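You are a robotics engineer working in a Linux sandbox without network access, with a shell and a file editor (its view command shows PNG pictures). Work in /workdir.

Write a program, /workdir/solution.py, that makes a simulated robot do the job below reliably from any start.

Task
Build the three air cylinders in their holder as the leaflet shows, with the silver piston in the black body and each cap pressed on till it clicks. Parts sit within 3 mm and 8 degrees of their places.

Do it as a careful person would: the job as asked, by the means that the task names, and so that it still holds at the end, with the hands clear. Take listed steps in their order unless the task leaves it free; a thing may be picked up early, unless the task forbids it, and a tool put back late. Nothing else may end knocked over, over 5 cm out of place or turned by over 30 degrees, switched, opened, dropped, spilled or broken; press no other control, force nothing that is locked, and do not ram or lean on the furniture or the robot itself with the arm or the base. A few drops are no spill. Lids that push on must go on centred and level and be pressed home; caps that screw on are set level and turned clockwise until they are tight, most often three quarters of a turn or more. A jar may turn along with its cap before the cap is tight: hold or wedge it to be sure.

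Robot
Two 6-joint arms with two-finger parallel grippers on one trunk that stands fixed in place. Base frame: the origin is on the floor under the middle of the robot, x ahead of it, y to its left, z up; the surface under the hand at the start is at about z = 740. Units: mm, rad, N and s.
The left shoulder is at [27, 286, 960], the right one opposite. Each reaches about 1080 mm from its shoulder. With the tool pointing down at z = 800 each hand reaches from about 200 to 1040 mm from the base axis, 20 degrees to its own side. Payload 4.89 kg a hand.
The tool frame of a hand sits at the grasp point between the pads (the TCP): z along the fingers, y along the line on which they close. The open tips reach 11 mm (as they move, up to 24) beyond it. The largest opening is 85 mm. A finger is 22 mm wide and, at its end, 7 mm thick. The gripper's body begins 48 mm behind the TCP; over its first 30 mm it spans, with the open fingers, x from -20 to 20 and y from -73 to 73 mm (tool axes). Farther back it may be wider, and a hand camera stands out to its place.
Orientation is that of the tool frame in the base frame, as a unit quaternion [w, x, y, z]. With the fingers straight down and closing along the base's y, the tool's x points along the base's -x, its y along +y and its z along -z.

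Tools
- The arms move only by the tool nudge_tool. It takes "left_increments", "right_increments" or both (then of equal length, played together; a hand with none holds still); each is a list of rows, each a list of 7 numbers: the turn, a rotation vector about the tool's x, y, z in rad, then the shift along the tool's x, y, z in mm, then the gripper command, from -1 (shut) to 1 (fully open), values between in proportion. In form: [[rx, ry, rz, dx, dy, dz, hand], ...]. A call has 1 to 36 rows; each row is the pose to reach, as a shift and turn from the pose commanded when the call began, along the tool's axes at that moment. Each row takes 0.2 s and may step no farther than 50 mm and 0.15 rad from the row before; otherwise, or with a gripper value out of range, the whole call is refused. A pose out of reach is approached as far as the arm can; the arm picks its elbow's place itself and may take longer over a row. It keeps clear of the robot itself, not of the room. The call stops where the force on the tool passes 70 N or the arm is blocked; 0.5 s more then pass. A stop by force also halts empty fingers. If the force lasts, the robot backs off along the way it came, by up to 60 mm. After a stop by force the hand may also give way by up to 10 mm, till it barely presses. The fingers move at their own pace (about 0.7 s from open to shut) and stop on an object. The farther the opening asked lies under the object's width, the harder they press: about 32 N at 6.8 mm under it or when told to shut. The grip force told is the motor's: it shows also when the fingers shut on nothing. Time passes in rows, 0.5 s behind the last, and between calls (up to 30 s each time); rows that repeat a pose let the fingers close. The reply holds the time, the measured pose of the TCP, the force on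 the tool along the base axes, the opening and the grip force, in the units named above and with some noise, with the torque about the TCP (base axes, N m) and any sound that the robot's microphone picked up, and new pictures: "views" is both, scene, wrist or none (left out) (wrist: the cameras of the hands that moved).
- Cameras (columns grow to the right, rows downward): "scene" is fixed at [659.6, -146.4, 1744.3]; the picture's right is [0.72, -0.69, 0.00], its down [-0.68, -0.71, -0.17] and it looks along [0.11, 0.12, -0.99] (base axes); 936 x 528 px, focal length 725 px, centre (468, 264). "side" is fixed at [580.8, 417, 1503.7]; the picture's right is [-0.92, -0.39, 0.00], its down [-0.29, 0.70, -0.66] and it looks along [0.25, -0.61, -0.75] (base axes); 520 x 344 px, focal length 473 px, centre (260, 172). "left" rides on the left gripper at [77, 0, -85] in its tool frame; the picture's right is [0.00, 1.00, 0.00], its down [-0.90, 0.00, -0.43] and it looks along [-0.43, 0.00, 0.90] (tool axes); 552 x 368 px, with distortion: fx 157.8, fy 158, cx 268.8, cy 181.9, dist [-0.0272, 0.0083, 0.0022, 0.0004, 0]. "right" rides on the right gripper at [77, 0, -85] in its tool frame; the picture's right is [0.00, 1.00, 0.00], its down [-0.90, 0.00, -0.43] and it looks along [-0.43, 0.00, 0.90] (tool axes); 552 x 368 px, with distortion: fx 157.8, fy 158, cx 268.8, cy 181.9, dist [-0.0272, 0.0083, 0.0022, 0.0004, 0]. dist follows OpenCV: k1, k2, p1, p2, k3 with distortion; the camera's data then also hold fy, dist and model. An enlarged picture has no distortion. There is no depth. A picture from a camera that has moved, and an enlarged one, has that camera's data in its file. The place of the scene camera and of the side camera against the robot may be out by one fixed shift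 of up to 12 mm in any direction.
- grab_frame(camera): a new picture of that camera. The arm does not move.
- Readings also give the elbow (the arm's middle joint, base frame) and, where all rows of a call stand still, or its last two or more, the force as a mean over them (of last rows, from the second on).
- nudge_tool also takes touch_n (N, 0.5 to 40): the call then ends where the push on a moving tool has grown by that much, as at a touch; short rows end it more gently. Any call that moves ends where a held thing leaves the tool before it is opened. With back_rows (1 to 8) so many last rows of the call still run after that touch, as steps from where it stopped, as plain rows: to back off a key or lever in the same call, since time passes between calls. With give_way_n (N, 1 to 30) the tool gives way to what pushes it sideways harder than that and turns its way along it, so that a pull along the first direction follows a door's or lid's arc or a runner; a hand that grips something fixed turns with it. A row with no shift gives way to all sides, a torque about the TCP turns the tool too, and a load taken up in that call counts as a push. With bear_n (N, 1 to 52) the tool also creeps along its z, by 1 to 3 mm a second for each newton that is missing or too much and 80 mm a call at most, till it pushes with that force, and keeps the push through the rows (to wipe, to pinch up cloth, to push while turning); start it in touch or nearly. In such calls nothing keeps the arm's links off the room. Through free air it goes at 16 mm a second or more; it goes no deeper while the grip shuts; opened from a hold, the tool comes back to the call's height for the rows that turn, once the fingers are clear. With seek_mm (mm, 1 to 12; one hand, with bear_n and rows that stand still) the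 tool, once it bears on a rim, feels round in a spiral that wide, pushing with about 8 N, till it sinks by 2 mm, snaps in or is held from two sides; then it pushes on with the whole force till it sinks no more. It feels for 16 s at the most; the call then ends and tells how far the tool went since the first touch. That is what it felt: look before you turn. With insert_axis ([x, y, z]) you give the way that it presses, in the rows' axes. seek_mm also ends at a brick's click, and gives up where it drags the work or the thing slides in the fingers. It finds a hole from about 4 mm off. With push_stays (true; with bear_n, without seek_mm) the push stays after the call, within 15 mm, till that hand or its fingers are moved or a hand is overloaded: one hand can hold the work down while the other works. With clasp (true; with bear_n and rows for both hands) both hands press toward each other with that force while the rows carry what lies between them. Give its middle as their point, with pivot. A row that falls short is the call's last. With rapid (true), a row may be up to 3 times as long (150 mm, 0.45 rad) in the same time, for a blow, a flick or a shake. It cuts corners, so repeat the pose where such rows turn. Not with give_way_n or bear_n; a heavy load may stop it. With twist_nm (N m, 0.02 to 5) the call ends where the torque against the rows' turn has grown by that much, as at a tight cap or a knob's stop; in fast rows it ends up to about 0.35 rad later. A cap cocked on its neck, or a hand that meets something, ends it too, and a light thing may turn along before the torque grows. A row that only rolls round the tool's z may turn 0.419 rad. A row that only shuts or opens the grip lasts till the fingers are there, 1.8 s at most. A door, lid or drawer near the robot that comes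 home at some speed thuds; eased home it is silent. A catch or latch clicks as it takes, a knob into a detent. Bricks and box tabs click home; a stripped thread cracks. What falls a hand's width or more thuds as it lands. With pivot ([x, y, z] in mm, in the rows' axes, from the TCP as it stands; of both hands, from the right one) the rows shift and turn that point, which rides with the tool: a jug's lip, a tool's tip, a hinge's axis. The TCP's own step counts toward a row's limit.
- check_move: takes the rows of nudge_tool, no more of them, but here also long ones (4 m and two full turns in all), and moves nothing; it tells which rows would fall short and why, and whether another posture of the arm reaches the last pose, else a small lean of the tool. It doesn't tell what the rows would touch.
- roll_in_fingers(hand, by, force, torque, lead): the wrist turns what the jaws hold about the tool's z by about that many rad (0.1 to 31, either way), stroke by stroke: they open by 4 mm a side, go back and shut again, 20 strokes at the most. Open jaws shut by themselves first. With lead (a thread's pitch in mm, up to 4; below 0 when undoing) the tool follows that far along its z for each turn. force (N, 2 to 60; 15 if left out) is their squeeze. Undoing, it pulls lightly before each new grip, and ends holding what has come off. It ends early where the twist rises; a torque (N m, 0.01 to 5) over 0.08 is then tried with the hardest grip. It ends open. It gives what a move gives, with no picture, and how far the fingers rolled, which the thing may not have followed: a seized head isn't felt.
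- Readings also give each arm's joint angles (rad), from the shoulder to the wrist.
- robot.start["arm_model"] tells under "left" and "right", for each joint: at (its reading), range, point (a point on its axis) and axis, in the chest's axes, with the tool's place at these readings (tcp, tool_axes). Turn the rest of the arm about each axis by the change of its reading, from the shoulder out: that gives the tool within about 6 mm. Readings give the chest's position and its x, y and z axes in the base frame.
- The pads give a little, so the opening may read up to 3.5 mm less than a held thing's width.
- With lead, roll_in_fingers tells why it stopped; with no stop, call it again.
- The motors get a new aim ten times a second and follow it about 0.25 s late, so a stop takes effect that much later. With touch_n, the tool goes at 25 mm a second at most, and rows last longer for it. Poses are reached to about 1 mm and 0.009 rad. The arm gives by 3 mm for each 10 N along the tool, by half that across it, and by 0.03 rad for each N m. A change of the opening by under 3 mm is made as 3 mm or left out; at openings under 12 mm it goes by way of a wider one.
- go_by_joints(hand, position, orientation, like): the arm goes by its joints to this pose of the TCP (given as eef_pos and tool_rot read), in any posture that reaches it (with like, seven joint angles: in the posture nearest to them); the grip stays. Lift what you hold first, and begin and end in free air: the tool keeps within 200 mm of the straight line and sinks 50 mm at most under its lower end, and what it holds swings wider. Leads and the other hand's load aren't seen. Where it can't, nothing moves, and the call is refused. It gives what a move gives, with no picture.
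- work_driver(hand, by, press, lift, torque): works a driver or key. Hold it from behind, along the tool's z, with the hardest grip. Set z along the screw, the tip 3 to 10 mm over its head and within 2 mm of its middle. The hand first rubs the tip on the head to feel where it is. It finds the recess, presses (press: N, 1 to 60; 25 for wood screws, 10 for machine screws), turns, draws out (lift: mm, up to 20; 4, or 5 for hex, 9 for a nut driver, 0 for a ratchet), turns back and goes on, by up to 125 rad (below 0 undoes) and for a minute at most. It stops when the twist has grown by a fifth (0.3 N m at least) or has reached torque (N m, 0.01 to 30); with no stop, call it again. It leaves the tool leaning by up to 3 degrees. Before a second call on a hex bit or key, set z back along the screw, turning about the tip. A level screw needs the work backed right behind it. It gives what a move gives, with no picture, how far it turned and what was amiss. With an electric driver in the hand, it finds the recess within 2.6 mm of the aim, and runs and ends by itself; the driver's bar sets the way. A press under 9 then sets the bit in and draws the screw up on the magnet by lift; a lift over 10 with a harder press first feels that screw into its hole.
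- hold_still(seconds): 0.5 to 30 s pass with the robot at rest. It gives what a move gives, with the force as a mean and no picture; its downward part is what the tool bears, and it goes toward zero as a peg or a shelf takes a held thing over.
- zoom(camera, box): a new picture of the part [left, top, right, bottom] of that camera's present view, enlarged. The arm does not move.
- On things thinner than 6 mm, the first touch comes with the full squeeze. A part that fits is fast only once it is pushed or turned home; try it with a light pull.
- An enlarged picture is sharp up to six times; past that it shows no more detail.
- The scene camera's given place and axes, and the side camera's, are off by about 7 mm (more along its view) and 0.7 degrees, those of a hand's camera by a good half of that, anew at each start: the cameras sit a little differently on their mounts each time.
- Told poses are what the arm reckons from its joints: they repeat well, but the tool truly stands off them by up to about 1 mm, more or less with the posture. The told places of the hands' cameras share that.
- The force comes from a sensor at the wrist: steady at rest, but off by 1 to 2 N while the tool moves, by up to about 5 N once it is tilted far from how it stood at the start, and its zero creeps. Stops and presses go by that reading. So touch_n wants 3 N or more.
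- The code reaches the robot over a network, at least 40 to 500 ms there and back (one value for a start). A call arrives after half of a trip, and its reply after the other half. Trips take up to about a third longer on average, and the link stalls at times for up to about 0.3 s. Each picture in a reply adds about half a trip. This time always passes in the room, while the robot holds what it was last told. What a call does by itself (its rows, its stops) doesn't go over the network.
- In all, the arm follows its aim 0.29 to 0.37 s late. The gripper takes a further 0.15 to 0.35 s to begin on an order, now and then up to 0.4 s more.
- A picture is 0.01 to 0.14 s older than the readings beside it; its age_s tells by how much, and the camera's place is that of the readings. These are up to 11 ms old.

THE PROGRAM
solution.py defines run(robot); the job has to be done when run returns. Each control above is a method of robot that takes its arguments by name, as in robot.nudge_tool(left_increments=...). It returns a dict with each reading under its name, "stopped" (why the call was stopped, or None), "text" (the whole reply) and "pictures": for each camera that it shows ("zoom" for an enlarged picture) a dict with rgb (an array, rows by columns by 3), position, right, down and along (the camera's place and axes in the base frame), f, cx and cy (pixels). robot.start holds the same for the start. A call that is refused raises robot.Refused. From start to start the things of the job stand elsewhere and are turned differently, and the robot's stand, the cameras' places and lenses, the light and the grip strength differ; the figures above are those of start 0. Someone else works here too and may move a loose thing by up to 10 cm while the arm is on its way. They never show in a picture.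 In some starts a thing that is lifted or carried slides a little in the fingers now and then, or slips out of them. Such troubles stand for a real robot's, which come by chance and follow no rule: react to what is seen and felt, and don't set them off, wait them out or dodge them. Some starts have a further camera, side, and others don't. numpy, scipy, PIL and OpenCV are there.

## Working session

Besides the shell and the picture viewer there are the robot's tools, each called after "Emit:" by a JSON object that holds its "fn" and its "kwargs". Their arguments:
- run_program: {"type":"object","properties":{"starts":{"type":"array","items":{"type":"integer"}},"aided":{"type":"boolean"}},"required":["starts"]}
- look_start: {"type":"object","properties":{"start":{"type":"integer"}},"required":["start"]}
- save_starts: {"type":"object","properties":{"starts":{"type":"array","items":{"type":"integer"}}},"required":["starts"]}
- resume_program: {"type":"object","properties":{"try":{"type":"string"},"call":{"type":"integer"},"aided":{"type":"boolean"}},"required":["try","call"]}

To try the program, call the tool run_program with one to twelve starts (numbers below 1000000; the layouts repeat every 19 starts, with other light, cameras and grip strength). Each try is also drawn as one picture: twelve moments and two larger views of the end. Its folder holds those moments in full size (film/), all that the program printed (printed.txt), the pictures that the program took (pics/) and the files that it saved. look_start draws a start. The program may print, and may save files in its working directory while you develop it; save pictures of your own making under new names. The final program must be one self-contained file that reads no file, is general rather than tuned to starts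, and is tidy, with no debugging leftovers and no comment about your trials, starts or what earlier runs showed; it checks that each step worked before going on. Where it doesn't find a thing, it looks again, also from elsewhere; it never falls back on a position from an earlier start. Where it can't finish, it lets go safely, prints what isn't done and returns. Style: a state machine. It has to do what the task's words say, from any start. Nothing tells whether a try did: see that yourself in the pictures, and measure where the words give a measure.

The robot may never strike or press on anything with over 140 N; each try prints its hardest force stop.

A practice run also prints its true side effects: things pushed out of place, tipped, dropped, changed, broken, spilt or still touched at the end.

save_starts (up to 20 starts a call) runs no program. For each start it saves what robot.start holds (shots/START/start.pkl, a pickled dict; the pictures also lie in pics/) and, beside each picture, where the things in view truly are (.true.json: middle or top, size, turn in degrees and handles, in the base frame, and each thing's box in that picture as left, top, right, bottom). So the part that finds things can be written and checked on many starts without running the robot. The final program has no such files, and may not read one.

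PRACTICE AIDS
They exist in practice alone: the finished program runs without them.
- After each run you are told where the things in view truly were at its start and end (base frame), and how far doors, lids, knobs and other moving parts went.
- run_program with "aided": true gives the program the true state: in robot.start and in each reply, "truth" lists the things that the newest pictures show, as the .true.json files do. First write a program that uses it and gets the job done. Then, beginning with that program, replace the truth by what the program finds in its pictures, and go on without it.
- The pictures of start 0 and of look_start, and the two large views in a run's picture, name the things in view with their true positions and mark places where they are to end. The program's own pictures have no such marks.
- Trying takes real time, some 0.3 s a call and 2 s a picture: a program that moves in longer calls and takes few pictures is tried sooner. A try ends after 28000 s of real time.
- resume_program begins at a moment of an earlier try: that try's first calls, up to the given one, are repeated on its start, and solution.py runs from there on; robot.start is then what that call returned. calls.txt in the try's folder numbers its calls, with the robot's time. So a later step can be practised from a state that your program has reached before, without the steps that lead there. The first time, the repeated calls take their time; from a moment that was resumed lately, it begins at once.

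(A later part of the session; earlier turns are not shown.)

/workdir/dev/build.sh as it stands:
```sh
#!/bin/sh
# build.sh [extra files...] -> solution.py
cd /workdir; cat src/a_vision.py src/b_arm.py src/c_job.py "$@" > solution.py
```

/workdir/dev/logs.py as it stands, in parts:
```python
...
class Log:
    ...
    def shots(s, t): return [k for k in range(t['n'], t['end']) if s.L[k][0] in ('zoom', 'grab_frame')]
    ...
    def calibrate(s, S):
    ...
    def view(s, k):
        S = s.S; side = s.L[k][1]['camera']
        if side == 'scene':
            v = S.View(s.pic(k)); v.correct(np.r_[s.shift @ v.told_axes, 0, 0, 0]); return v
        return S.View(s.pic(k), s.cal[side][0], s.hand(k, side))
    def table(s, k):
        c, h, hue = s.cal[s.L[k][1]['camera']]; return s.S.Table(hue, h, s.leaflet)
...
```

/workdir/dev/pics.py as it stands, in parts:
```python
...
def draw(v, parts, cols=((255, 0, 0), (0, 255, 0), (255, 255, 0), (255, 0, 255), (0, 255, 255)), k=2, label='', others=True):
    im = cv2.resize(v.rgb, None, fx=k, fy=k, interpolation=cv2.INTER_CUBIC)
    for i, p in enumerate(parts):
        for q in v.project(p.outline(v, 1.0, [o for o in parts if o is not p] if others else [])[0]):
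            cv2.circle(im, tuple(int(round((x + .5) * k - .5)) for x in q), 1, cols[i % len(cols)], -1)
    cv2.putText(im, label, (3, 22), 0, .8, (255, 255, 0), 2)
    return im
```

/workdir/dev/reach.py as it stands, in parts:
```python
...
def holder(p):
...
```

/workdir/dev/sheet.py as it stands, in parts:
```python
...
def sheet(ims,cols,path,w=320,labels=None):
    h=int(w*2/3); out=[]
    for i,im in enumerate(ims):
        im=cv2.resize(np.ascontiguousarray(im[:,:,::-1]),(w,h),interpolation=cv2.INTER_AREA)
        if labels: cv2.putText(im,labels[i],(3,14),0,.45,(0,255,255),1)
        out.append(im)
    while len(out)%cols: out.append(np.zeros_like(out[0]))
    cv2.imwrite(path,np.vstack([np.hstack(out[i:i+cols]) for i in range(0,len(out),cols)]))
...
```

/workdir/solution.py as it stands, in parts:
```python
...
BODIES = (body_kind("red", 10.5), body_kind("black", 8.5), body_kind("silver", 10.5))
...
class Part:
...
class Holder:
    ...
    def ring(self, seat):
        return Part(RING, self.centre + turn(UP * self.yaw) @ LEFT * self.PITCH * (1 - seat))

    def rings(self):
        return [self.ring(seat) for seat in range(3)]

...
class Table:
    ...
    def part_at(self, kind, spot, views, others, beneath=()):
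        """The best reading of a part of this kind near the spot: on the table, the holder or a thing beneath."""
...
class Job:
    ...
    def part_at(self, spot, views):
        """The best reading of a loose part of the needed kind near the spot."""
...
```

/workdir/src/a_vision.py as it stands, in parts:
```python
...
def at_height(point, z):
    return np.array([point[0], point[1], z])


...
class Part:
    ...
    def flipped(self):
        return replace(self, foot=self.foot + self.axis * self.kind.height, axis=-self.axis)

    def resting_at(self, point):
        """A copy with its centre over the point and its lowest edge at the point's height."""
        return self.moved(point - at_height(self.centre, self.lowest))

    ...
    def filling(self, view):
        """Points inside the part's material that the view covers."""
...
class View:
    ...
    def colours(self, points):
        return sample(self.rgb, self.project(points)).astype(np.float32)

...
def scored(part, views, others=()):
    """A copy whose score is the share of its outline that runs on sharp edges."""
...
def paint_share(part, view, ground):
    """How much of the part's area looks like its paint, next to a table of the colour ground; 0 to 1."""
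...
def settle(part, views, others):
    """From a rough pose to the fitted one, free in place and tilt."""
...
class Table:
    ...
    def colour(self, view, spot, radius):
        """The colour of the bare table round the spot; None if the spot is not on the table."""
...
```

```bash
cd /workdir && grep -v '^$' runs/012_start50/printed.txt | tail -22 | cut -c1-200; cd dev; sh build.sh; cat > q1.py <<'E'
from logs import *
import solution as S
np.set_printoptions(suppress=True,precision=1)
g=Log('012_start50').calibrate(S)
t=[t for t in g.T if t['n']==220][0]; ks=g.shots(t); vs=[g.view(k) for k in ks]; T=g.table(ks[0])
others=[*T.holder.rings(),S.Part(S.BODIES[0],T.holder.ring(0).foot),S.Part(S.BODIES[1],T.holder.ring(1).foot)]
p=T.part_at(S.BODIES[2],np.array([898,-241,750.]),vs,others); print(p.centre,np.degrees(p.tilt),p.score)
ims=[draw(v,[p]) for v in vs]
for k in (258,260,266,268):
    if g.L[k][0]=='zoom': ims.append(g.view(k).rgb)
sheet(ims,'a',2,760)
E
python q1.py
```

```text
      truth [([896.0, -237.0, 757.0], 165, -94.0)]
 1366 #466 silver body2 search cca:0.94 sbo/64:0.91 cca:0.89 cca:0.88 bpi:0.89 bpi:0.89 ssp:0.96 ssp:0.85 spi:0.82 ssp:0.53 spi:0.48 | strays [ 881. -116.] [ 897. -241.]
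 1374 #468 silver body2 locate left lean 0.10 yaw -1.57 cost 15 [858. 196. 763.] sbo/64:0.91 -> CHOOSE
      truth [([896.0, -237.0, 757.0], 165, -94.0)]
 1381 #472 silver body2 search cca:0.94 cca:0.89 cca:0.88 bpi:0.89 bpi:0.89 ssp:0.96 ssp:0.85 spi:0.82 ssp:0.53 | strays [ 881. -116.] [ 897. -241.]
 1388 #474 silver body2 search cca:0.94 cca:0.89 cca:0.88 bpi:0.89 bpi:0.89 ssp:0.96 ssp:0.85 spi:0.82 ssp:0.53 | strays [ 881. -116.] [ 897. -241.]
 1398 #476 silver body2 search cca:0.94 cca:0.89 cca:0.88 bpi:0.89 bpi:0.89 ssp:0.96 ssp:0.85 spi:0.82 ssp:0.53 | strays [ 881. -116.] [ 897. -241.]
 1406 #478 silver body2 search cca:0.94 cca:0.89 cca:0.88 bpi:0.89 bpi:0.89 ssp:0.96 ssp:0.85 spi:0.82 ssp:0.53 | strays [ 881. -116.] [ 897. -241.]
 1413 #480 silver body2 search cca:0.94 cca:0.89 cca:0.88 bpi:0.89 bpi:0.89 ssp:0.96 ssp:0.85 spi:0.82 ssp:0.53 | strays [ 881. -116.] [ 897. -241.]
Setback in choose: no silver body is within sight and reach
 1423 #482 silver body2 finish 
Not done: silver body of the right cylinder.
Not done: black piston of the left cylinder.
Not done: silver piston of the middle cylinder.
Not done: black piston of the right cylinder.
Not done: spring of the left cylinder.
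Not done: spring of the middle cylinder.
Not done: spring of the right cylinder.
Not done: cap of the left cylinder.
Not done: cap of the middle cylinder.
Not done: cap of the right cylinder.
wall 3184 cpu 829
[ 896.4 -237.2  757. ] 14.715354530907934 0.37877182490612493
```

View /workdir/out/a.png

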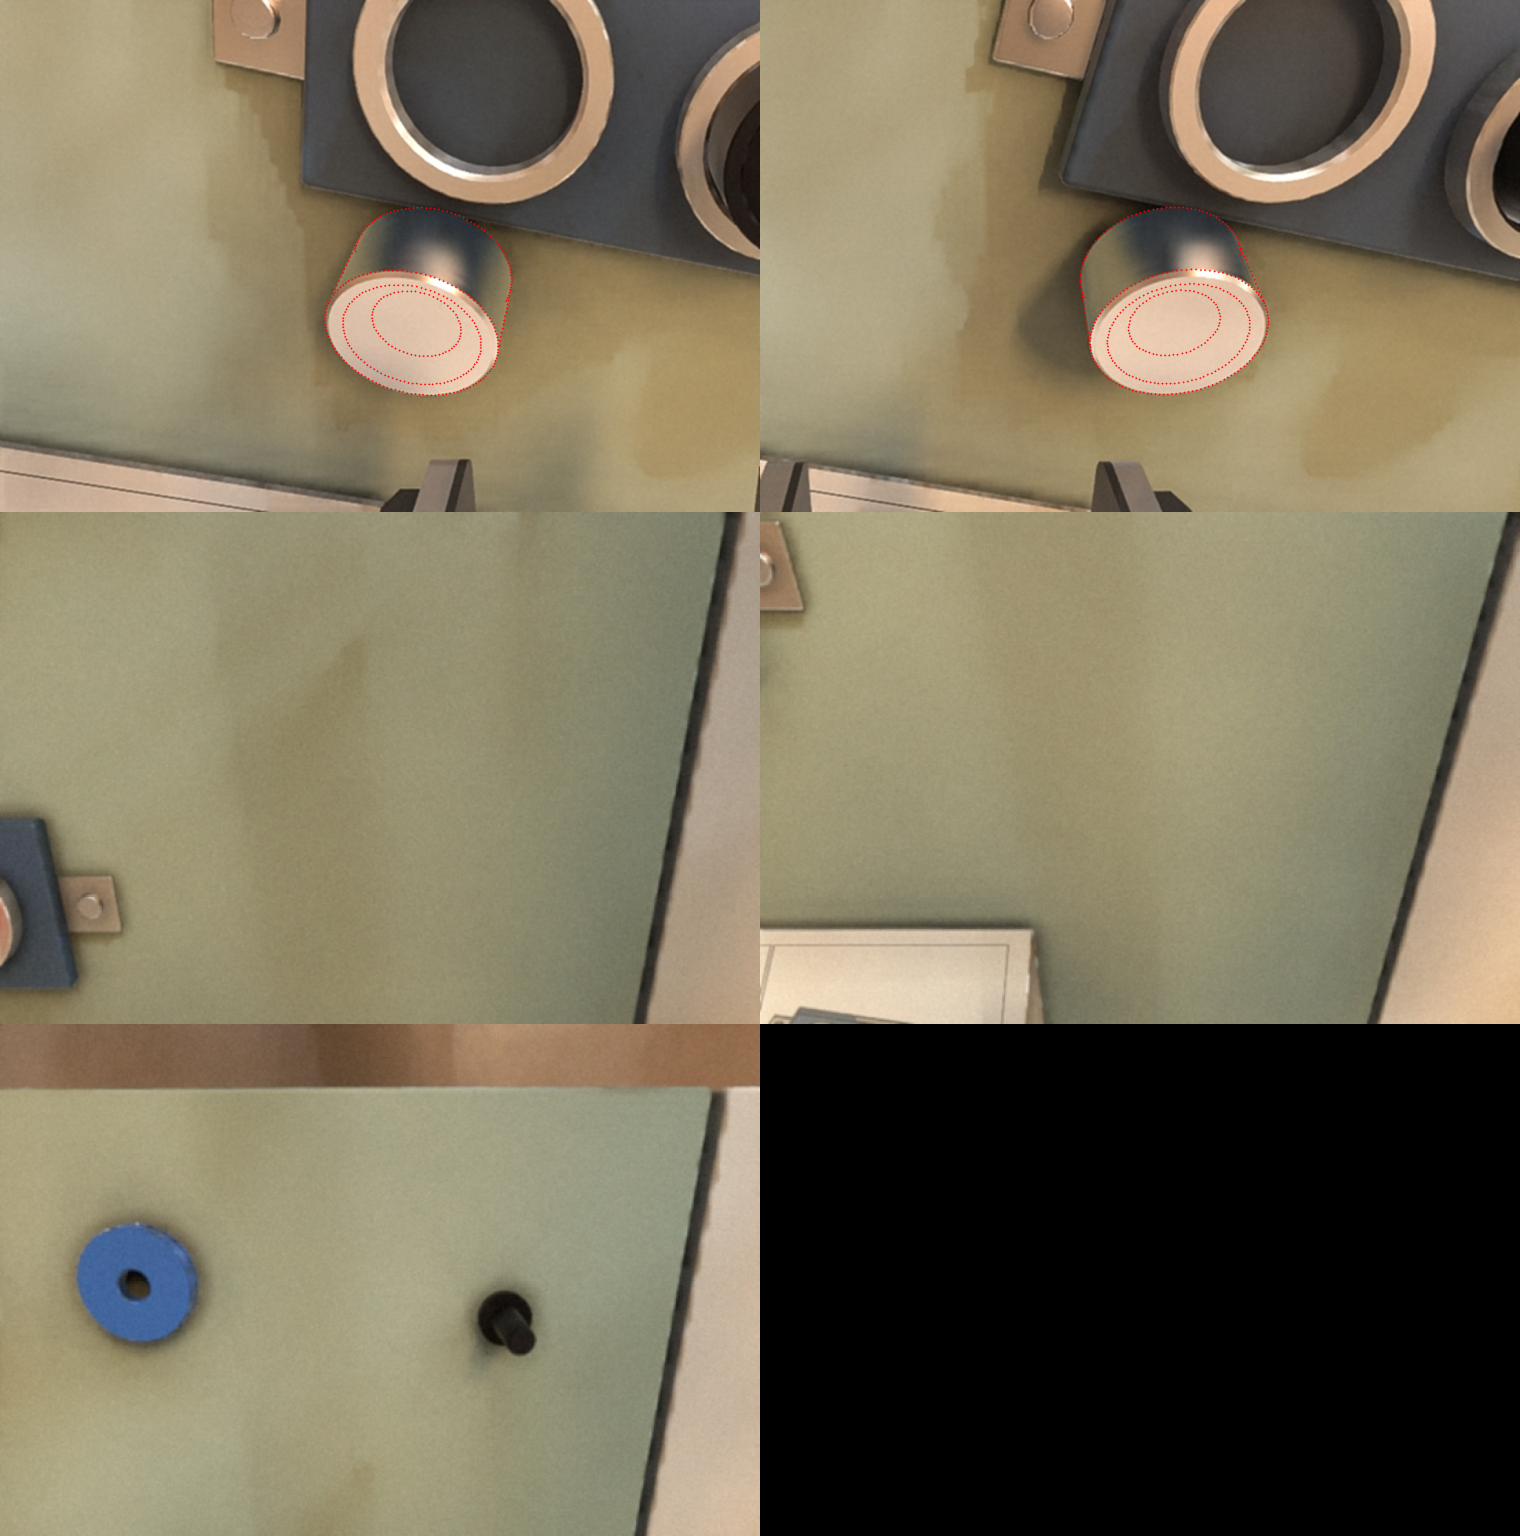

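```bash
cd /workdir/dev; cat >> q1.py <<'E'
f=p.flipped(); print('lowest',p.lowest,f.lowest,S.scored(f,vs,others).score)
f=f.resting_at(S.at_height(p.centre,max(p.lowest,740))); q=S.settle(f,vs,others); print(q.centre,np.degrees(q.tilt),q.score)
for v in vs:
    gr=T.colour(v,np.array([898,-241,750.]),60); print(gr,gr is not None and (S.paint_share(q,v,gr),S.paint_share(p,v,gr)), T.hue)
    if gr is not None:
        pts=q.filling(v); print(((v.colours(pts)+4)/(gr+4)).round(2)[::6].tolist())
E
python q1.py
```

```text
[ 896.4 -237.2  757. ] 14.715354530907934 0.37877182490612493
lowest 739.9233249204351 740.0200448918534 0.941696113074205
[ 896.4 -237.2  756.9] 165.27318132280752 0.9469964664310955
[156. 139. 106.] (0.37037037037037035, 0.6944444444444444) [ 0.1 -0.3]
[[1.0099999904632568, 0.9700000286102295, 1.100000023841858], [1.3200000524520874, 1.3200000524520874, 1.5399999618530273], [0.6399999856948853, 0.6800000071525574, 0.8199999928474426], [1.3899999856948853, 1.3600000143051147, 1.5700000524520874], [0.3499999940395355, 0.4099999964237213, 0.5699999928474426], [1.399999976158142, 1.3600000143051147, 1.559999942779541], [1.559999942779541, 1.6799999475479126, 2.069999933242798], [1.3300000429153442, 1.309999942779541, 1.5399999618530273], [1.090000033378601, 1.059999942779541, 1.2100000381469727], [1.399999976158142, 1.3700000047683716, 1.5800000429153442], [0.7200000286102295, 0.7400000095367432, 0.8999999761581421], [1.3899999856948853, 1.3600000143051147, 1.559999942779541], [1.4500000476837158, 1.409999966621399, 1.6100000143051147], [1.3600000143051147, 1.3300000429153442, 1.5499999523162842], [1.4500000476837158, 1.409999966621399, 1.6200000047683716], [1.3600000143051147, 1.340000033378601, 1.5499999523162842], [1.4500000476837158, 1.409999966621399, 1.6100000143051147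], [1.3700000047683716, 1.350000023841858, 1.5499999523162842]]
[166. 149. 111.] (0.4398148148148148, 0.625) [ 0.1 -0.3]
[[0.75, 0.7699999809265137, 0.949999988079071], [1.3600000143051147, 1.309999942779541, 1.5499999523162842], [0.4699999988079071, 0.5299999713897705, 0.6899999976158142], [1.3899999856948853, 1.350000023841858, 1.590000033378601], [0.36000001430511475, 0.4099999964237213, 0.5799999833106995], [1.399999976158142, 1.350000023841858, 1.590000033378601], [1.0, 0.9200000166893005, 1.0199999809265137], [1.3799999952316284, 1.350000023841858, 1.5800000429153442], [0.5600000023841858, 0.5899999737739563, 0.7699999809265137], [1.3899999856948853, 1.350000023841858, 1.5700000524520874], [0.4399999976158142, 0.5, 0.6499999761581421], [1.3899999856948853, 1.350000023841858, 1.5700000524520874], [1.350000023841858, 1.309999942779541, 1.5199999809265137], [1.3899999856948853, 1.350000023841858, 1.5800000429153442], [1.350000023841858, 1.2899999618530273, 1.5], [1.3899999856948853, 1.3600000143051147, 1.600000023841858], [1.350000023841858, 1.2999999523162842, 1.5199999809265137], [1.3899999856948853, 1.350000023841858, 1.5800000429153442]]
```

```bash
cd /workdir; wc -l src/*.py solution.py; ls dev runs | head -100
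```

```text
   712 src/a_vision.py
   226 src/b_arm.py
   689 src/c_job.py
  1627 solution.py
  3254 total
dev:
a1.py
bad.sh
base.py
build.sh
cal0.py
core1.py
d1.py
d2.py
e1.py
e2.py
ed.py
feat.py
inject.py
lay.py
lf.py
logs.py
mkresume.py
mock.py
mock0.py
mont.py
ortho.py
p1.py
pics.py
prof.py
q1.py
reach.py
resume.py
s1.py
s2.py
s3.py
s4.py
s5.py
s6.py
s7.py
s8.py
sheet.py
t1.py
t2.py
t3.py
t4.py
t5.py
tr.sh
vis.py
wrap.py

runs:
002_start0
003_start0
004_start0
004_start1
004_start5
005_start20
005_start21
005_start22
005_start23
005_start24
005_start25
005_start26
005_start27
006_start20
006_start21
006_start24
006_start25
007_start30
007_start31
007_start32
007_start33
007_start34
007_start35
008_start30
008_start31
008_start34
009_start40
009_start41
009_start42
009_start43
009_start44
009_start45
009_start46
009_start47
010_start41
011_start41
012_start50
012_start53
012_start55
```

```bash
cd /workdir; cat src/a_vision.py
```

```text
"""Builds three air cylinders in their holder: bodies, pistons, springs, caps.

The scene camera gives a rough map. Each hand camera is calibrated on the holder's rings and then
measures the parts on the table, in the fingers and in the holder by fitting their outlines.
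Lengths are in mm, angles in rad, forces in N; places are in the base frame unless said otherwise.
"""

import functools
import itertools
import math
from dataclasses import dataclass, replace
from enum import Enum, auto

import cv2
import numpy as np
from scipy import ndimage
from scipy.optimize import least_squares
from scipy.spatial.transform import Rotation

AHEAD, LEFT, UP = np.eye(3)
TABLE_Z = 740.0
WORK_AREA = np.array([[560.0, -720.0], [1100.0, 420.0]])


# ------------------------------------------------------------------------------------ geometry

def unit(v):
    v = np.asarray(v, float)
    return v / np.maximum(np.linalg.norm(v, axis=-1, keepdims=True), 1e-9)


def turn(rotvec):
    return Rotation.from_rotvec(rotvec).as_matrix()


def wrapped(angle):
    return (angle + math.pi) % (2 * math.pi) - math.pi


def at_height(point, z):
    return np.array([point[0], point[1], z])


def circle(count):
    angles = (np.arange(count) + 0.5) * 2 * math.pi / count
    return np.stack([np.cos(angles), np.sin(angles), 0 * angles], 1)


def grid(*axes):
    return np.stack(np.meshgrid(*axes, indexing="ij"), -1).astype(float)


def spread(radius, step):
    count = round(radius / step)
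    return np.arange(-count, count + 1) * step


def tool_axes(yaw, lean=0.0):
    """Fingers down, camera behind them, their tips swung forward by lean."""
    return turn(UP * yaw) @ turn(-LEFT * lean) @ np.diag([-1.0, 1.0, -1.0])


def tip_reach(gap):
    """How far the fingertips stand beyond the TCP."""
    return float(np.interp(gap, [0, 14, 30, 40, 50, 60, 85], [24.4, 24.4, 23.5, 22.5, 21.0, 18.9, 11.2]))


def finger_boxes(gap):
    """Pads, brackets, links and housing as (low corner, high corner) in the tool frame."""
    inner, tip = gap / 2, tip_reach(gap)
    half = np.array([[(-11.5, inner - 0.8, -20), (11.5, inner + 8, tip + 0.7)],
                     [(-9, inner + 5, -40), (9, inner + 15, tip - 7)],
                     [(-15, inner - 0.8, -70), (15, inner + 38, tip - 35)],
                     [(-25, 0, -200), (25, 75, -45)]])
    return np.concatenate([half, half * [1, -1, 1]])


# ----------------------------------------------------------------------------------- the parts

@dataclass(frozen=True, eq=False)
class Kind:
    """A round part. Heights count from its foot."""
    name: str
    paint: str
    radius: float
    height: float
    solids: tuple           # (inner radius, outer radius, from, to): what blocks the view
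    rims: tuple             # (radius, height) of the circular edges
    walls: tuple            # (radius, from, to) of the cylinders that draw a silhouette
    blur: float = 0.08      # how far the edges in a picture stray from that outline
    grip_width: float = 0.0
    grip_height: float = 0.0    # lowest corner of the fingers
    entry_z: float = 0.0        # foot when it first meets its mate
    release_z: float = 0.0      # foot when the fingers can bring it no deeper
    home_z: float = 0.0         # foot in the finished cylinder
    turning_grip: float = 0.0   # where the fingers take it when it has fallen over
    lying_tilt: float = math.pi / 2


def body_kind(paint, bore):
    return Kind(f"{paint} body", paint, 20, 25,
                solids=((16.8, 19.4, 0.5, 24.5), (bore + 1, 19.4, 0.5, 20.7), (0, 19.4, 0.6, 4)),
                rims=((20, 0.5), (20, 24.4), (16, 24.4), (bore, 20)), walls=((20, 0.5, 24.4),),
                grip_width=40, grip_height=12.5, entry_z=759, release_z=750, home_z=750, turning_grip=19)


def piston_kind(paint, head):
    return Kind(f"{paint} piston", paint, head, 40,
                solids=((0, head - 0.4, 0.4, 5.7), (0, 4.7, 5, 37), (0, 3.9, 36, 39.8)),
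                rims=((head, 0.3), (head, 6), (4.1, 40)), walls=((5, 7, 37), (head, 0.5, 5.5)),
                grip_width=10, grip_height=24.5, entry_z=771, release_z=754, home_z=754, turning_grip=30,
                lying_tilt=math.pi / 2 + (head - 5) / 35)


BODIES = (body_kind("red", 10.5), body_kind("black", 8.5), body_kind("silver", 10.5))
BLACK_PISTON, SILVER_PISTON = piston_kind("black", 10), piston_kind("silver", 8)
SPRING = Kind("spring", "wire", 7.3, 16, solids=((6.3, 6.9, 1.2, 14.7),),
              rims=((7.25, 1.0), (7.25, 14.9), (6.0, 14.9)), walls=((7.2, 1, 15),), blur=0.2,
              grip_width=14.5, grip_height=6, entry_z=794, release_z=769, home_z=760, turning_grip=16)
CAP = Kind("cap", "blue", 20, 15, solids=((6.5, 19.2, 4.3, 14.7),),
           rims=((19.8, 15), (5.8, 14.5), (20, 4), (15.8, 0.4)), walls=((20, 4, 15),),
           grip_width=40, grip_height=6, entry_z=794, release_z=772.5, home_z=771, turning_grip=16)
COILS = replace(SPRING, rims=tuple((7.0, z) for z in np.linspace(0.9, 15.1, 9)), walls=(),
                solids=((5.5, 6.7, 0.6, 15.4),))
STACK = Kind("filled ring", "", 28, 45, solids=((0, 28, 0, 36), (0, 8, 0, 45)), rims=((28, 0),), walls=())
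STRAY = Kind("unknown thing", "", 15, 20, solids=((0, 15, 0, 20),), rims=((15, 0),), walls=(),
             grip_width=30, grip_height=10)
RING = Kind("ring", "silver", 27, 9, solids=((21.5, 26.5, 0, 8),), rims=((20.58, 7.6), (26.98, 8.4)), walls=())


@dataclass(eq=False)
class Part:
    kind: Kind
    foot: np.ndarray
    axis: np.ndarray = None
    score: float = 0.0

    def __post_init__(self):
        self.axis = UP if self.axis is None else unit(self.axis)

    @property
    def centre(self):
        return self.foot + self.axis * self.kind.height / 2

    @property
    def tilt(self):
        return math.atan2(math.hypot(*self.axis[:2]), self.axis[2])

    @property
    def lowest(self):
        slope = math.sin(self.tilt)
        return min(self.foot[2] + z * self.axis[2] - radius * slope for radius, z in self.kind.rims) - 0.4

    @property
    def highest(self):
        return self.centre[2] + (self.kind.height / 2 * abs(self.axis[2]) + self.kind.radius * math.sin(self.tilt))

    @property
    def stands(self):
        return self.tilt < 0.1 and self.foot[2] < TABLE_Z + 4

    @property
    def spine(self):
        return self.foot + np.linspace(0.1, 0.9, 5)[:, None] * self.kind.height * self.axis

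    def overlaps(self, other):
        """Whether the two would pass through each other by more than a little."""
        return all(b.distance(a.spine).min() < min(solid[1] for solid in a.kind.solids) - 2.5
                   for a, b in ((self, other), (other, self)))

    def width_along(self, direction):
        return self.kind.height if abs(self.axis @ direction) > 0.7 else self.kind.grip_width

    def flipped(self):
        return replace(self, foot=self.foot + self.axis * self.kind.height, axis=-self.axis)

    def resting_at(self, point):
        """A copy with its centre over the point and its lowest edge at the point's height."""
        return self.moved(point - at_height(self.centre, self.lowest))

    def moved(self, shift=0.0, rotation=np.eye(3)):
        """A copy, turned about its centre and shifted."""
        axis = rotation @ self.axis
        return replace(self, foot=self.centre + shift - axis * self.kind.height / 2, axis=axis)

    def distance(self, points):
        """From the points to the part with its holes filled; below zero inside it."""
        offset = points - self.foot
        along = offset @ self.axis
        across = np.linalg.norm(offset - along[..., None] * self.axis, axis=-1)
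        return np.min([np.maximum(across - outer, np.maximum(low - along, along - high)) - 0.5
                       for _, outer, low, high in self.kind.solids], 0)

    def hides(self, points, eye):
        start, ray = points - self.foot, unit(eye - points)
        start_z, ray_z = start @ self.axis, ray @ self.axis
        ray_z = np.where(abs(ray_z) < 1e-6, 1e-6, ray_z)
        start, ray = start - start_z[:, None] * self.axis, ray - ray_z[:, None] * self.axis
        a, b, c = (ray * ray).sum(1) + 1e-12, (start * ray).sum(1), (start * start).sum(1)
        hidden = np.zeros(len(points), bool)
        for inner, outer, low, high in self.kind.solids:
            enter, leave = np.maximum(np.sort([(low - start_z) / ray_z, (high - start_z) / ray_z], 0), 0)
            t = np.stack([enter, leave, np.clip(-b / a, enter, leave)])
            squares = (a * t + 2 * b) * t + c
            hidden |= (leave > enter) & (squares.min(0) < outer ** 2) & (squares.max(0) > inner ** 2)
        return hidden

    def frame(self, eye):
        """Own axes as rows: toward the eye, sideways, along the part."""
        side = unit(np.cross(self.axis, eye - self.foot + 1e-3))
        return np.stack([np.cross(side, self.axis), side, self.axis])

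    def outline(self, view, step, others=()):
        """The edge points that the view shows, and their normals in the picture."""
        frame = self.frame(view.position)
        eye = frame @ (view.position - self.foot)
        points, tangents = [], []
        for radius, z in self.kind.rims:
            spokes = circle(max(12, int(2 * math.pi * radius / step)))
            points.append(radius * spokes + z * UP)
            tangents.append(np.cross(UP, spokes))
        for (radius, low, high), side in itertools.product(self.kind.walls, (1, -1)):
            if eye[0] > 1.2 * radius:
                count, cosine = int((high - low) * unit(eye)[0] / step), radius / eye[0]
                heights = np.linspace(low, high, count + 2)[1:-1, None]
                points.append(radius * np.array([cosine, side * math.sqrt(1 - cosine ** 2), 0]) + heights * UP)
                tangents.append(np.tile(UP, (count, 1)))
        points, tangents = np.vstack(points) @ frame + self.foot, np.vstack(tangents) @ frame
        seen = view.shows(points, (self, *others))
        points, tangents = points[seen], tangents[seen]
        along = unit(view.project(points + 0.1 * tangents) - view.project(points))
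        return points, np.stack([along[:, 1], -along[:, 0]], 1)

    def filling(self, view):
        """Points inside the part's material that the view covers."""
        points = np.vstack([circle(12) * (inner + outer) / 2 + z * UP
                            for inner, outer, low, high in self.kind.solids
                            for z in np.linspace(low, high, 5)[1:-1]])
        points = points @ self.frame(view.position) + self.foot
        return points[view.shows(points)]


@dataclass
class Holder:
    """The plate with three rings; seat 0 is the left one."""
    x: float
    y: float
    yaw: float
    PITCH = 70.0
    FLOOR_Z = 750.0
    RIM_Z = 758.4

    @property
    def centre(self):
        return np.array([self.x, self.y, self.FLOOR_Z])

    def ring(self, seat):
        return Part(RING, self.centre + turn(UP * self.yaw) @ LEFT * self.PITCH * (1 - seat))

    def rings(self):
        return [self.ring(seat) for seat in range(3)]

    def outside(self, points):
        """Level distance from the plate and its two screw tabs."""
        local = abs((points - self.centre) @ turn(UP * self.yaw))[..., :2]
        return np.minimum((local - [36, 112]).max(-1), (local - [14, 137]).max(-1))

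    def distance(self, points):
        plate = np.maximum(self.outside(points), points[..., 2] - self.FLOOR_Z - 1)
        return np.min([plate] + [ring.distance(points) for ring in self.rings()], 0)


@dataclass
class Leaflet:
    """An A3 card that leans back on a thin base, given by the middle of its lower edge."""
    x: float
    y: float
    yaw: float
    HALF_WIDTH = 210.0
    LEAN = 0.52
    EDGE_Z = 746.0

    @property
    def axes(self):
        """Columns: into the card, to the left, up its face."""
        return turn(UP * self.yaw) @ turn(LEFT * self.LEAN)

    def local(self, points):
        return (points - [self.x, self.y, self.EDGE_Z]) @ self.axes

    def distance(self, points):
        """To the card and the space behind it."""
        local = self.local(points)
        return np.maximum(-local[..., 0], abs(local[..., 1]) - self.HALF_WIDTH)

    def hides(self, points, eye):
        points, eye = self.local(points), self.local(eye)
        crossing = eye + (points - eye) * (eye[0] / (eye[0] - points[..., :1]))
        return (points[..., 0] > 0) & (abs(crossing[..., 1]) < self.HALF_WIDTH) & (crossing[..., 2] > 0)


# -------------------------------------------------------------------------------------- vision

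OPPONENT_COLOURS = np.array([[0.58, 0.58, 0.58], [1.6, -1.6, 0.0], [0.6, 0.6, -1.2]], np.float32)
FAINT_EDGE = 0.05


def sample(image, pixels):
    pixels = np.asarray(pixels, np.float32)
    if pixels.size == 0:
        return np.zeros(pixels.shape[:-1] + image.shape[2:], image.dtype)
    values = cv2.remap(image, pixels.reshape(-1, pixels.shape[-2], 2), None, cv2.INTER_LINEAR,
                       borderMode=cv2.BORDER_REPLICATE)
    return values.reshape(pixels.shape[:-1] + image.shape[2:])


def opponent(rgb):
    return np.sqrt(rgb.astype(np.float32) + 4) @ OPPONENT_COLOURS.T


def edge_tensor(image, sigma):
    """Per pixel: the edge energy, and its share in the two doubled-angle directions."""
    image = cv2.GaussianBlur(image, (0, 0), sigma)
    gx, gy = (cv2.Sobel(image, -1, *order) * (sigma / 8) for order in ((1, 0), (0, 1)))
    return np.dstack([(gx * gx + gy * gy).sum(2), (gx * gx - gy * gy).sum(2), 2 * (gx * gy).sum(2)])


def aligned(tensor, normals):
    """Edge energy across the normals less that along them."""
    return (tensor[..., 1] * (normals[:, 0] ** 2 - normals[:, 1] ** 2)
            + tensor[..., 2] * 2 * normals[:, 0] * normals[:, 1])


def hue_of(rgb):
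    return np.log((rgb[..., ::2] + 8.0) / (rgb[..., 1:2] + 8.0))


def has_hue(rgb, hue):
    return (abs(hue_of(rgb) - hue) < [0.11, 0.13]).all(-1)


class View:
    """A picture without distortion and the pose of its camera."""

    def __init__(self, picture, correction=np.zeros(6), hand=None):
        self.rgb, self.focal = picture["rgb"], picture["f"]
        self.middle = np.array([picture["cx"], picture["cy"]])
        self.told_position = np.array(picture["position"], float)
        axes = np.stack([picture["right"], picture["down"], picture["along"]], 1)
        self.told_axes = Rotation.from_matrix(axes).as_matrix()
        self.hand = hand
        self.tensors = {}
        self.grain = max(0.04, 1.3 * math.sqrt(np.percentile(self.tensor(1)[..., 0], 25)))
        self.correct(correction)

    def correct(self, correction):
        """Applies a shift and a turn along the camera's own axes."""
        self.position = self.told_position + self.told_axes @ correction[:3]
        self.axes = self.told_axes @ turn(correction[3:])

    def project(self, points):
        local = (points - self.position) @ self.axes
        return local[..., :2] / np.maximum(local[..., 2:], 1e-3) * self.focal + self.middle

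    def pixels_per_mm(self, point):
< truncated lines 366-419 >
...rit = peaks * np.sqrt(here) * np.exp(-(steps[1:-1, None] / (span * scale)) ** 2)
    best = merit.argmax(0), np.arange(len(points))
    curvature = np.minimum(before - 2 * here + after, -1e-9)[best]
    offset = steps[1:-1][best[0]] + 0.25 * np.clip((before - after)[best] / curvature, -1, 1)
    return pixels + offset[:, None] * normals, (peaks * here)[best]


def softened(errors, tolerance):
    """Errors whose squares grow only in proportion beyond the tolerance."""
    return errors / (1 + (errors / tolerance) ** 2) ** 0.25


def refine(part, views, freedoms, others=()):
    """Fits the outline to the edges. Each row of freedoms is a likely shift and turn of the part."""
    def posed(amounts):
        motion = amounts @ freedoms
        return part.moved(motion[:3], turn(motion[3:]))

    amounts = np.zeros(len(freedoms))
    for span in (1.2, 0.7, 0.5):
        now, matches = posed(amounts), []
        for view in views:
            points, normals = now.outline(view, 0.6, others)
            if len(points) >= 12:
                edges, strength = nearest_edges(view, points, normals, span)
                weights = strength / (strength + 3 * view.grain) / math.sqrt(len(points) / 10) / part.kind.blur
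                matches.append((view, points - now.centre, normals, edges, weights))

        def misfit(change):
            motion, errors = change @ freedoms, [amounts + change]
            for view, spokes, normals, edges, weights in matches:
                pixels = view.project(spokes @ turn(motion[3:]).T + now.centre + motion[:3])
                gaps = ((pixels - edges) * normals).sum(1) / view.pixels_per_mm(now.centre)
                errors.append(softened(gaps, span / 3) * weights)
            return np.concatenate(errors)

        amounts = amounts + least_squares(misfit, 0 * amounts).x
    return scored(posed(amounts), views, others)


def scored(part, views, others=()):
    """A copy whose score is the share of its outline that runs on sharp edges."""
    shares = []
    for view in views:
        points, normals = part.outline(view, 0.8, others)
        if len(points) < 12:
            shares.append(0.0)
            continue
        scale = view.pixels_per_mm(part.centre)
        slack = 0.4 + 0.6 / scale
        edges, strength = nearest_edges(view, points, normals, slack)
        near = np.linalg.norm(edges - view.project(points), axis=1) < slack * scale
        shares.append(np.mean(near * np.clip((strength - 1.8 * view.grain) / 0.1, 0, 1)))
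    return replace(part, score=float(np.mean(shares)) * (1.2 if part.kind is SPRING else 1))


def shift_freedoms(level, upward):
    return np.diag([level, level, upward, 0, 0, 0])[:3]


def paint_share(part, view, ground):
    """How much of the part's area looks like its paint, next to a table of the colour ground; 0 to 1."""
    points = part.filling(view)
    if len(points) < 8:
        return 0.0
    red, green, blue = (view.colours(points) + 4).T / (ground[:, None] + 4)
    is_red, is_blue = (red > 1.7 * green) & (red > 0.5), (blue > 1.8 * red) & (blue > 0.7)
    plain = ~is_red & ~is_blue
    dark = plain & (np.maximum(green, blue) < 0.42)
    busy = sample(view.tensor(1), view.project(points))[:, 0] > 0.35 ** 2
    metal = plain.mean() * min(1, 2 * np.mean(~dark))
    return float({"red": is_red.mean(), "blue": is_blue.mean(), "black": dark.mean(),
                  "silver": metal * min(1, 2.5 * np.mean(busy | (red > 1.06 * green))),
                  "wire": metal * min(1, 1.3 * busy.mean())}[part.kind.paint])


def find_holder(view, middle, half_size, step, yaws):
    """The best row of three bright rings whose centre lies in this area, and its contrast."""
    plane = grid(*(m + spread(h + 110, step) for m, h in zip(middle, half_size)), [Holder.RIM_Z])[:, :, 0]
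    inside = (abs(plane[..., :2] - middle) <= half_size).all(-1)
    image = np.log(view.colours(plane)[..., 0] + 10)
    radii = np.linalg.norm(grid(spread(34, step), spread(34, step)), axis=-1)

    def band(inner, outer):
        kernel = ((radii >= inner) & (radii < outer)).astype(np.float32)
        return cv2.filter2D(image, -1, kernel / kernel.sum())

    rings = band(21.5, 26.5) - np.maximum(band(0, 18), band(29, 33))
    found = []
    for yaw in yaws:
        pitch = Holder.PITCH / step * np.array([-math.sin(yaw), math.cos(yaw)])
        row = (rings + ndimage.shift(rings, pitch, order=1) + ndimage.shift(rings, -pitch, order=1))[inside] / 3
        found.append((Holder(*plane[inside][row.argmax(), :2], yaw), float(row.max())))
    return max(found, key=lambda pair: pair[1])


def find_leaflet(view, holder):
    """The card behind the holder, by the step from table to paper along its lower edge and corners."""
    width = Leaflet.HALF_WIDTH
    border = [(0, y, 0) for y in spread(width - 10, 20)]
    border += [(0, side * width, z) for side in (1, -1) for z in range(15, 100, 10)]
    inward = np.array([UP if z == 0 else -np.sign(y) * LEFT for _, y, z in border])
    places = grid(holder.x + np.arange(40, 260, 3), holder.y + spread(200, 4), [Leaflet.EDGE_Z]).reshape(-1, 1, 3)
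    found = []
    for yaw in holder.yaw + spread(0.24, 0.02):
        axes = Leaflet(0, 0, yaw).axes
        paper, table = (np.log(view.colours(places + (border + side * 4 * inward) @ axes.T)[..., 0] + 10)
                        for side in (1, -1))
        contrast = np.clip(paper - table, -0.4, 0.4).mean(1)
        found.append((contrast.max(), Leaflet(*places[contrast.argmax(), 0, :2], yaw)))
    return max(found, key=lambda pair: pair[0])[1]


def table_hue(view, holder):
    """The table's hue in this camera, taken next to the holder."""
    points = grid(holder.x + spread(80, 4), holder.y + spread(180, 4), [TABLE_Z]).reshape(-1, 3)
    points = points[view.shows(points) & (holder.outside(points) > 8)]
    return np.median(hue_of(view.colours(points)), 0)


def edge_map(view, earlier=None):
    """A millimetre grid just above the table where the view covers it, and the edges seen on it.

    With an earlier view from the same place, only the edges that have appeared since then.
    """
    plane = grid(np.arange(*WORK_AREA[:, 0]), np.arange(*WORK_AREA[:, 1]), [TABLE_Z + 12])[:, :, 0]
    seen = view.shows(plane[::4, ::4]).repeat(4, 0).repeat(4, 1)[:len(plane), :plane.shape[1]]
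    crop = ndimage.find_objects(seen.astype(int))[0] if seen.any() else np.s_[:4, :4]
    image = opponent(view.colours(plane[crop]))
    tensor = edge_tensor(image, 1.5)
    if earlier is not None:
        change = edge_tensor(image - opponent(earlier.colours(plane[crop])), 1.5)
        tensor *= change[..., :1] > 0.5 * tensor[..., :1]
    return plane[crop], tensor * seen[crop][..., None]


def peaks(image, spacing, least):
    return (image == ndimage.maximum_filter(image, spacing)) & (image > least)


def round_spots(view):
    """Places where edges run round a small or a large circle, with that circle's radius."""
    plane, tensor = edge_map(view)
    flow = tensor[..., 1:] / (tensor[..., :1] + 4 * FAINT_EDGE ** 2)
    down, right = np.mgrid[-25:26, -25:26]
    spots = []
    for inner, outer in ((4, 10), (18, 22)):
        band = (np.hypot(down, right) >= inner) & (np.hypot(down, right) <= outer)
        kernel = band * np.exp(2j * np.arctan2(down, right)) / band.sum()
        roundness = cv2.filter2D(flow[..., 0], -1, kernel.real) + cv2.filter2D(flow[..., 1], -1, kernel.imag)
        spots += [(point, outer) for point in plane[peaks(roundness, 17, 0.12)]]
    return spots


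def busy_spots(view, known, earlier=None):
    """The middles of the patches of edges that the known parts do not explain."""
    plane, tensor = edge_map(view, earlier)
    busy = tensor[..., 0] / (tensor[..., 0] + 0.3 ** 2)
    unexplained = busy > 0.15
    for part, shift in itertools.product(known, circle(4) * 4):
        unexplained[unexplained] = ~part.moved(shift).hides(plane[unexplained], view.position)
    busy *= unexplained
    labels, count = ndimage.label(cv2.GaussianBlur(busy, (0, 0), 4) > 0.25)
    density, spots = cv2.GaussianBlur(busy, (0, 0), 8), []
    for patch in (labels == label for label in range(1, count + 1)):
        points, weights = plane[patch], busy[patch]
        weights = weights * (np.linalg.norm(points - points[density[patch].argmax()], axis=1) < 45)
        if weights.sum() > 200:
            spots.append(np.average(points, 0, weights))
    return spots


def attitudes(kind):
    """Directions of a part's axis; closest together where it lies flat."""
    rings = (0, 1), (0.35, 7), (0.75, 12), (1.2, 16), (kind.lying_tilt, 32), (2.1, 14), (2.65, 8), (math.pi, 1)
    return np.vstack([circle(count) * math.sin(tilt) + UP * math.cos(tilt) for tilt, count in rings])


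def settle(part, views, others):
    """From a rough pose to the fitted one, free in place and tilt."""
    across = part.frame(views[0].position)[:2]
    for step, swing in ((1.5, 0.13), (0.7, 0.05)):
        shifts = grid(spread(2 * step, step), spread(2 * step, step), spread(3 * step, 1.5 * step)).reshape(-1, 3)
        part = max((search(part.moved(0, turn(tilt @ across)), views, shifts, step / 2, others,
                           handicap=0.1 * np.linalg.norm(tilt) + 0.004 * abs(shifts[:, 2]))
                    for tilt in grid(spread(swing, swing), spread(swing, swing)).reshape(-1, 2)),
                   key=lambda guess: guess.score)
    return refine(part, views, np.vstack([shift_freedoms(2, 2), np.c_[0 * across, 0.05 * across]]), others)


def evidence(part, views, others, chance):
    """Grows with the length of outline that a reading explains better than chance would."""
    return (part.score - chance) * math.sqrt(sum(len(part.outline(view, 1, others)[0]) for view in views))


def fit_solid(kind, places, views, others, painted):
    """A body, piston or cap that rests near one of the places, in whatever attitude fits best."""
    def merit(fit):
        return evidence(fit, views, others, 0.25)

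    guesses = [search_level(Part(kind, place, axis).resting_at(place), views, 18, 2, others)
               for axis, place in itertools.product(attitudes(kind), places)]
    guesses.sort(key=lambda guess: -evidence(guess, views, others, 0.1))
    best = max((painted(settle(guess, views, others)) for guess in guesses[:6]),
               key=lambda fit: merit(fit) * (1.15 if fit.stands else 1))
    flipped = best.flipped().resting_at(at_height(best.centre, max(best.lowest, TABLE_Z)))
    return max(best, painted(settle(flipped, views, others)), key=merit)


def fit_spring(places, views, others, painted):
    """A spring that stands or lies near one of the places. Lying, it shows as stripes across its axis."""
    fits = []
    for place in places:
        standing = search_level(Part(SPRING, place), views, 18, 2, others)
        lying = max((search_level(Part(COILS, place, axis).resting_at(place), views, 18, 2, others)
                     for axis in circle(32)[:16]), key=lambda guess: guess.score)
        lying = max((search_level(lying.moved(0, turn(UP * swing)), views, 2, 0.5, others)
                     for swing in spread(0.15, 0.05)), key=lambda guess: guess.score)
        for guess in search_level(standing, views, 2, 0.5, others), replace(lying, kind=SPRING):
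            fits.append(painted(refine(guess, views, shift_freedoms(2, 0.5), others)))
    return max(fits, key=lambda fit: fit.score + 0.1 * fit.tilt)


def best_readings(parts):
    """Of readings that overlap, the one that explains the most."""
    kept = []
    for part in sorted(parts, key=lambda p: -p.score * math.sqrt(p.kind.radius) * (p.score > 0.4) - p.score):
        if not any(part.overlaps(other) for other in kept):
            kept.append(part)
    return kept


@dataclass
class Table:
    """The table as one camera sees it, with the things that stay on it."""
    hue: np.ndarray
    holder: Holder
    leaflet: Leaflet

    def colour(self, view, spot, radius):
        """The colour of the bare table round the spot; None if the spot is not on the table."""
        around = at_height(spot, TABLE_Z) + circle(48) * radius
        around = around[view.shows(around, [self.leaflet]) & (self.holder.outside(around) > 0)]
        colours = view.colours(around)
        bare = has_hue(colours, self.hue)
        if len(around) < 8 or bare.mean() < 0.4 or self.leaflet.hides(spot, view.position):
            return None
        return np.median(colours[bare], 0)

    def standing_parts(self, view, kinds):
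        """Upright parts of these kinds on the table, each with a score; overlapping readings are still included."""
        found = []
        for spot, size in round_spots(view):
            ground = self.colour(view, spot, size + 14)
            if ground is None or self.holder.outside(spot) < 0:
                continue
            for kind in kinds:
                if (kind.radius > 15) != (size > 15):
                    continue
                part = search_level(Part(kind, at_height(spot, TABLE_Z)), [view], 12, 2)
                whole = view.shows(part.foot + circle(8) * kind.radius).mean() > 0.7
                if whole and self.holder.outside(part.foot) > kind.radius - 10 and part.score > 0.15:
                    if paint_share(part, view, ground) > 0.3:
                        part = refine(search_level(part, [view], 1.5, 0.5), [view], shift_freedoms(2, 0.5))
                        found.append(replace(part, score=part.score * paint_share(part, view, ground)))
        return [part for part in found if part.score > 0.3]

    def strays(self, view, known, earlier=None):
        """Things on the table that are none of the known ones."""
        return [Part(STRAY, at_height(spot, TABLE_Z)) for spot in busy_spots(view, known, earlier)
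                if self.colour(view, spot, 60) is not None]

    def part_at(self, kind, spot, views, others, beneath=()):
        """The best reading of a part of this kind near the spot: on the table, the holder or a thing beneath."""
        grounds = [(view, self.colour(view, spot, 60)) for view in views]
        grounds = [(view, ground) for view, ground in grounds if ground is not None]
        if not grounds:
            return Part(kind, spot)

        def painted(fit):
            return replace(fit, score=fit.score * max(paint_share(fit, *pair) for pair in grounds))

        floors = [TABLE_Z, *(thing.highest for thing in beneath)]
        if self.holder.outside(spot) < kind.radius + 10:
            floors += [Holder.FLOOR_Z, Holder.RIM_Z]
        places = [at_height(spot, z) for z in floors]
        if kind is SPRING:
            best = fit_spring(places, views, others, painted)
        else:
            best = fit_solid(kind, places, views, others, painted)
        if best.tilt < 0.2 and best.lowest < TABLE_Z + 3:
            best = search_level(Part(kind, at_height(best.centre, TABLE_Z)), views, 2, 0.5, others)
            return painted(refine(best, views, shift_freedoms(2, 1), others))
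        return best
```

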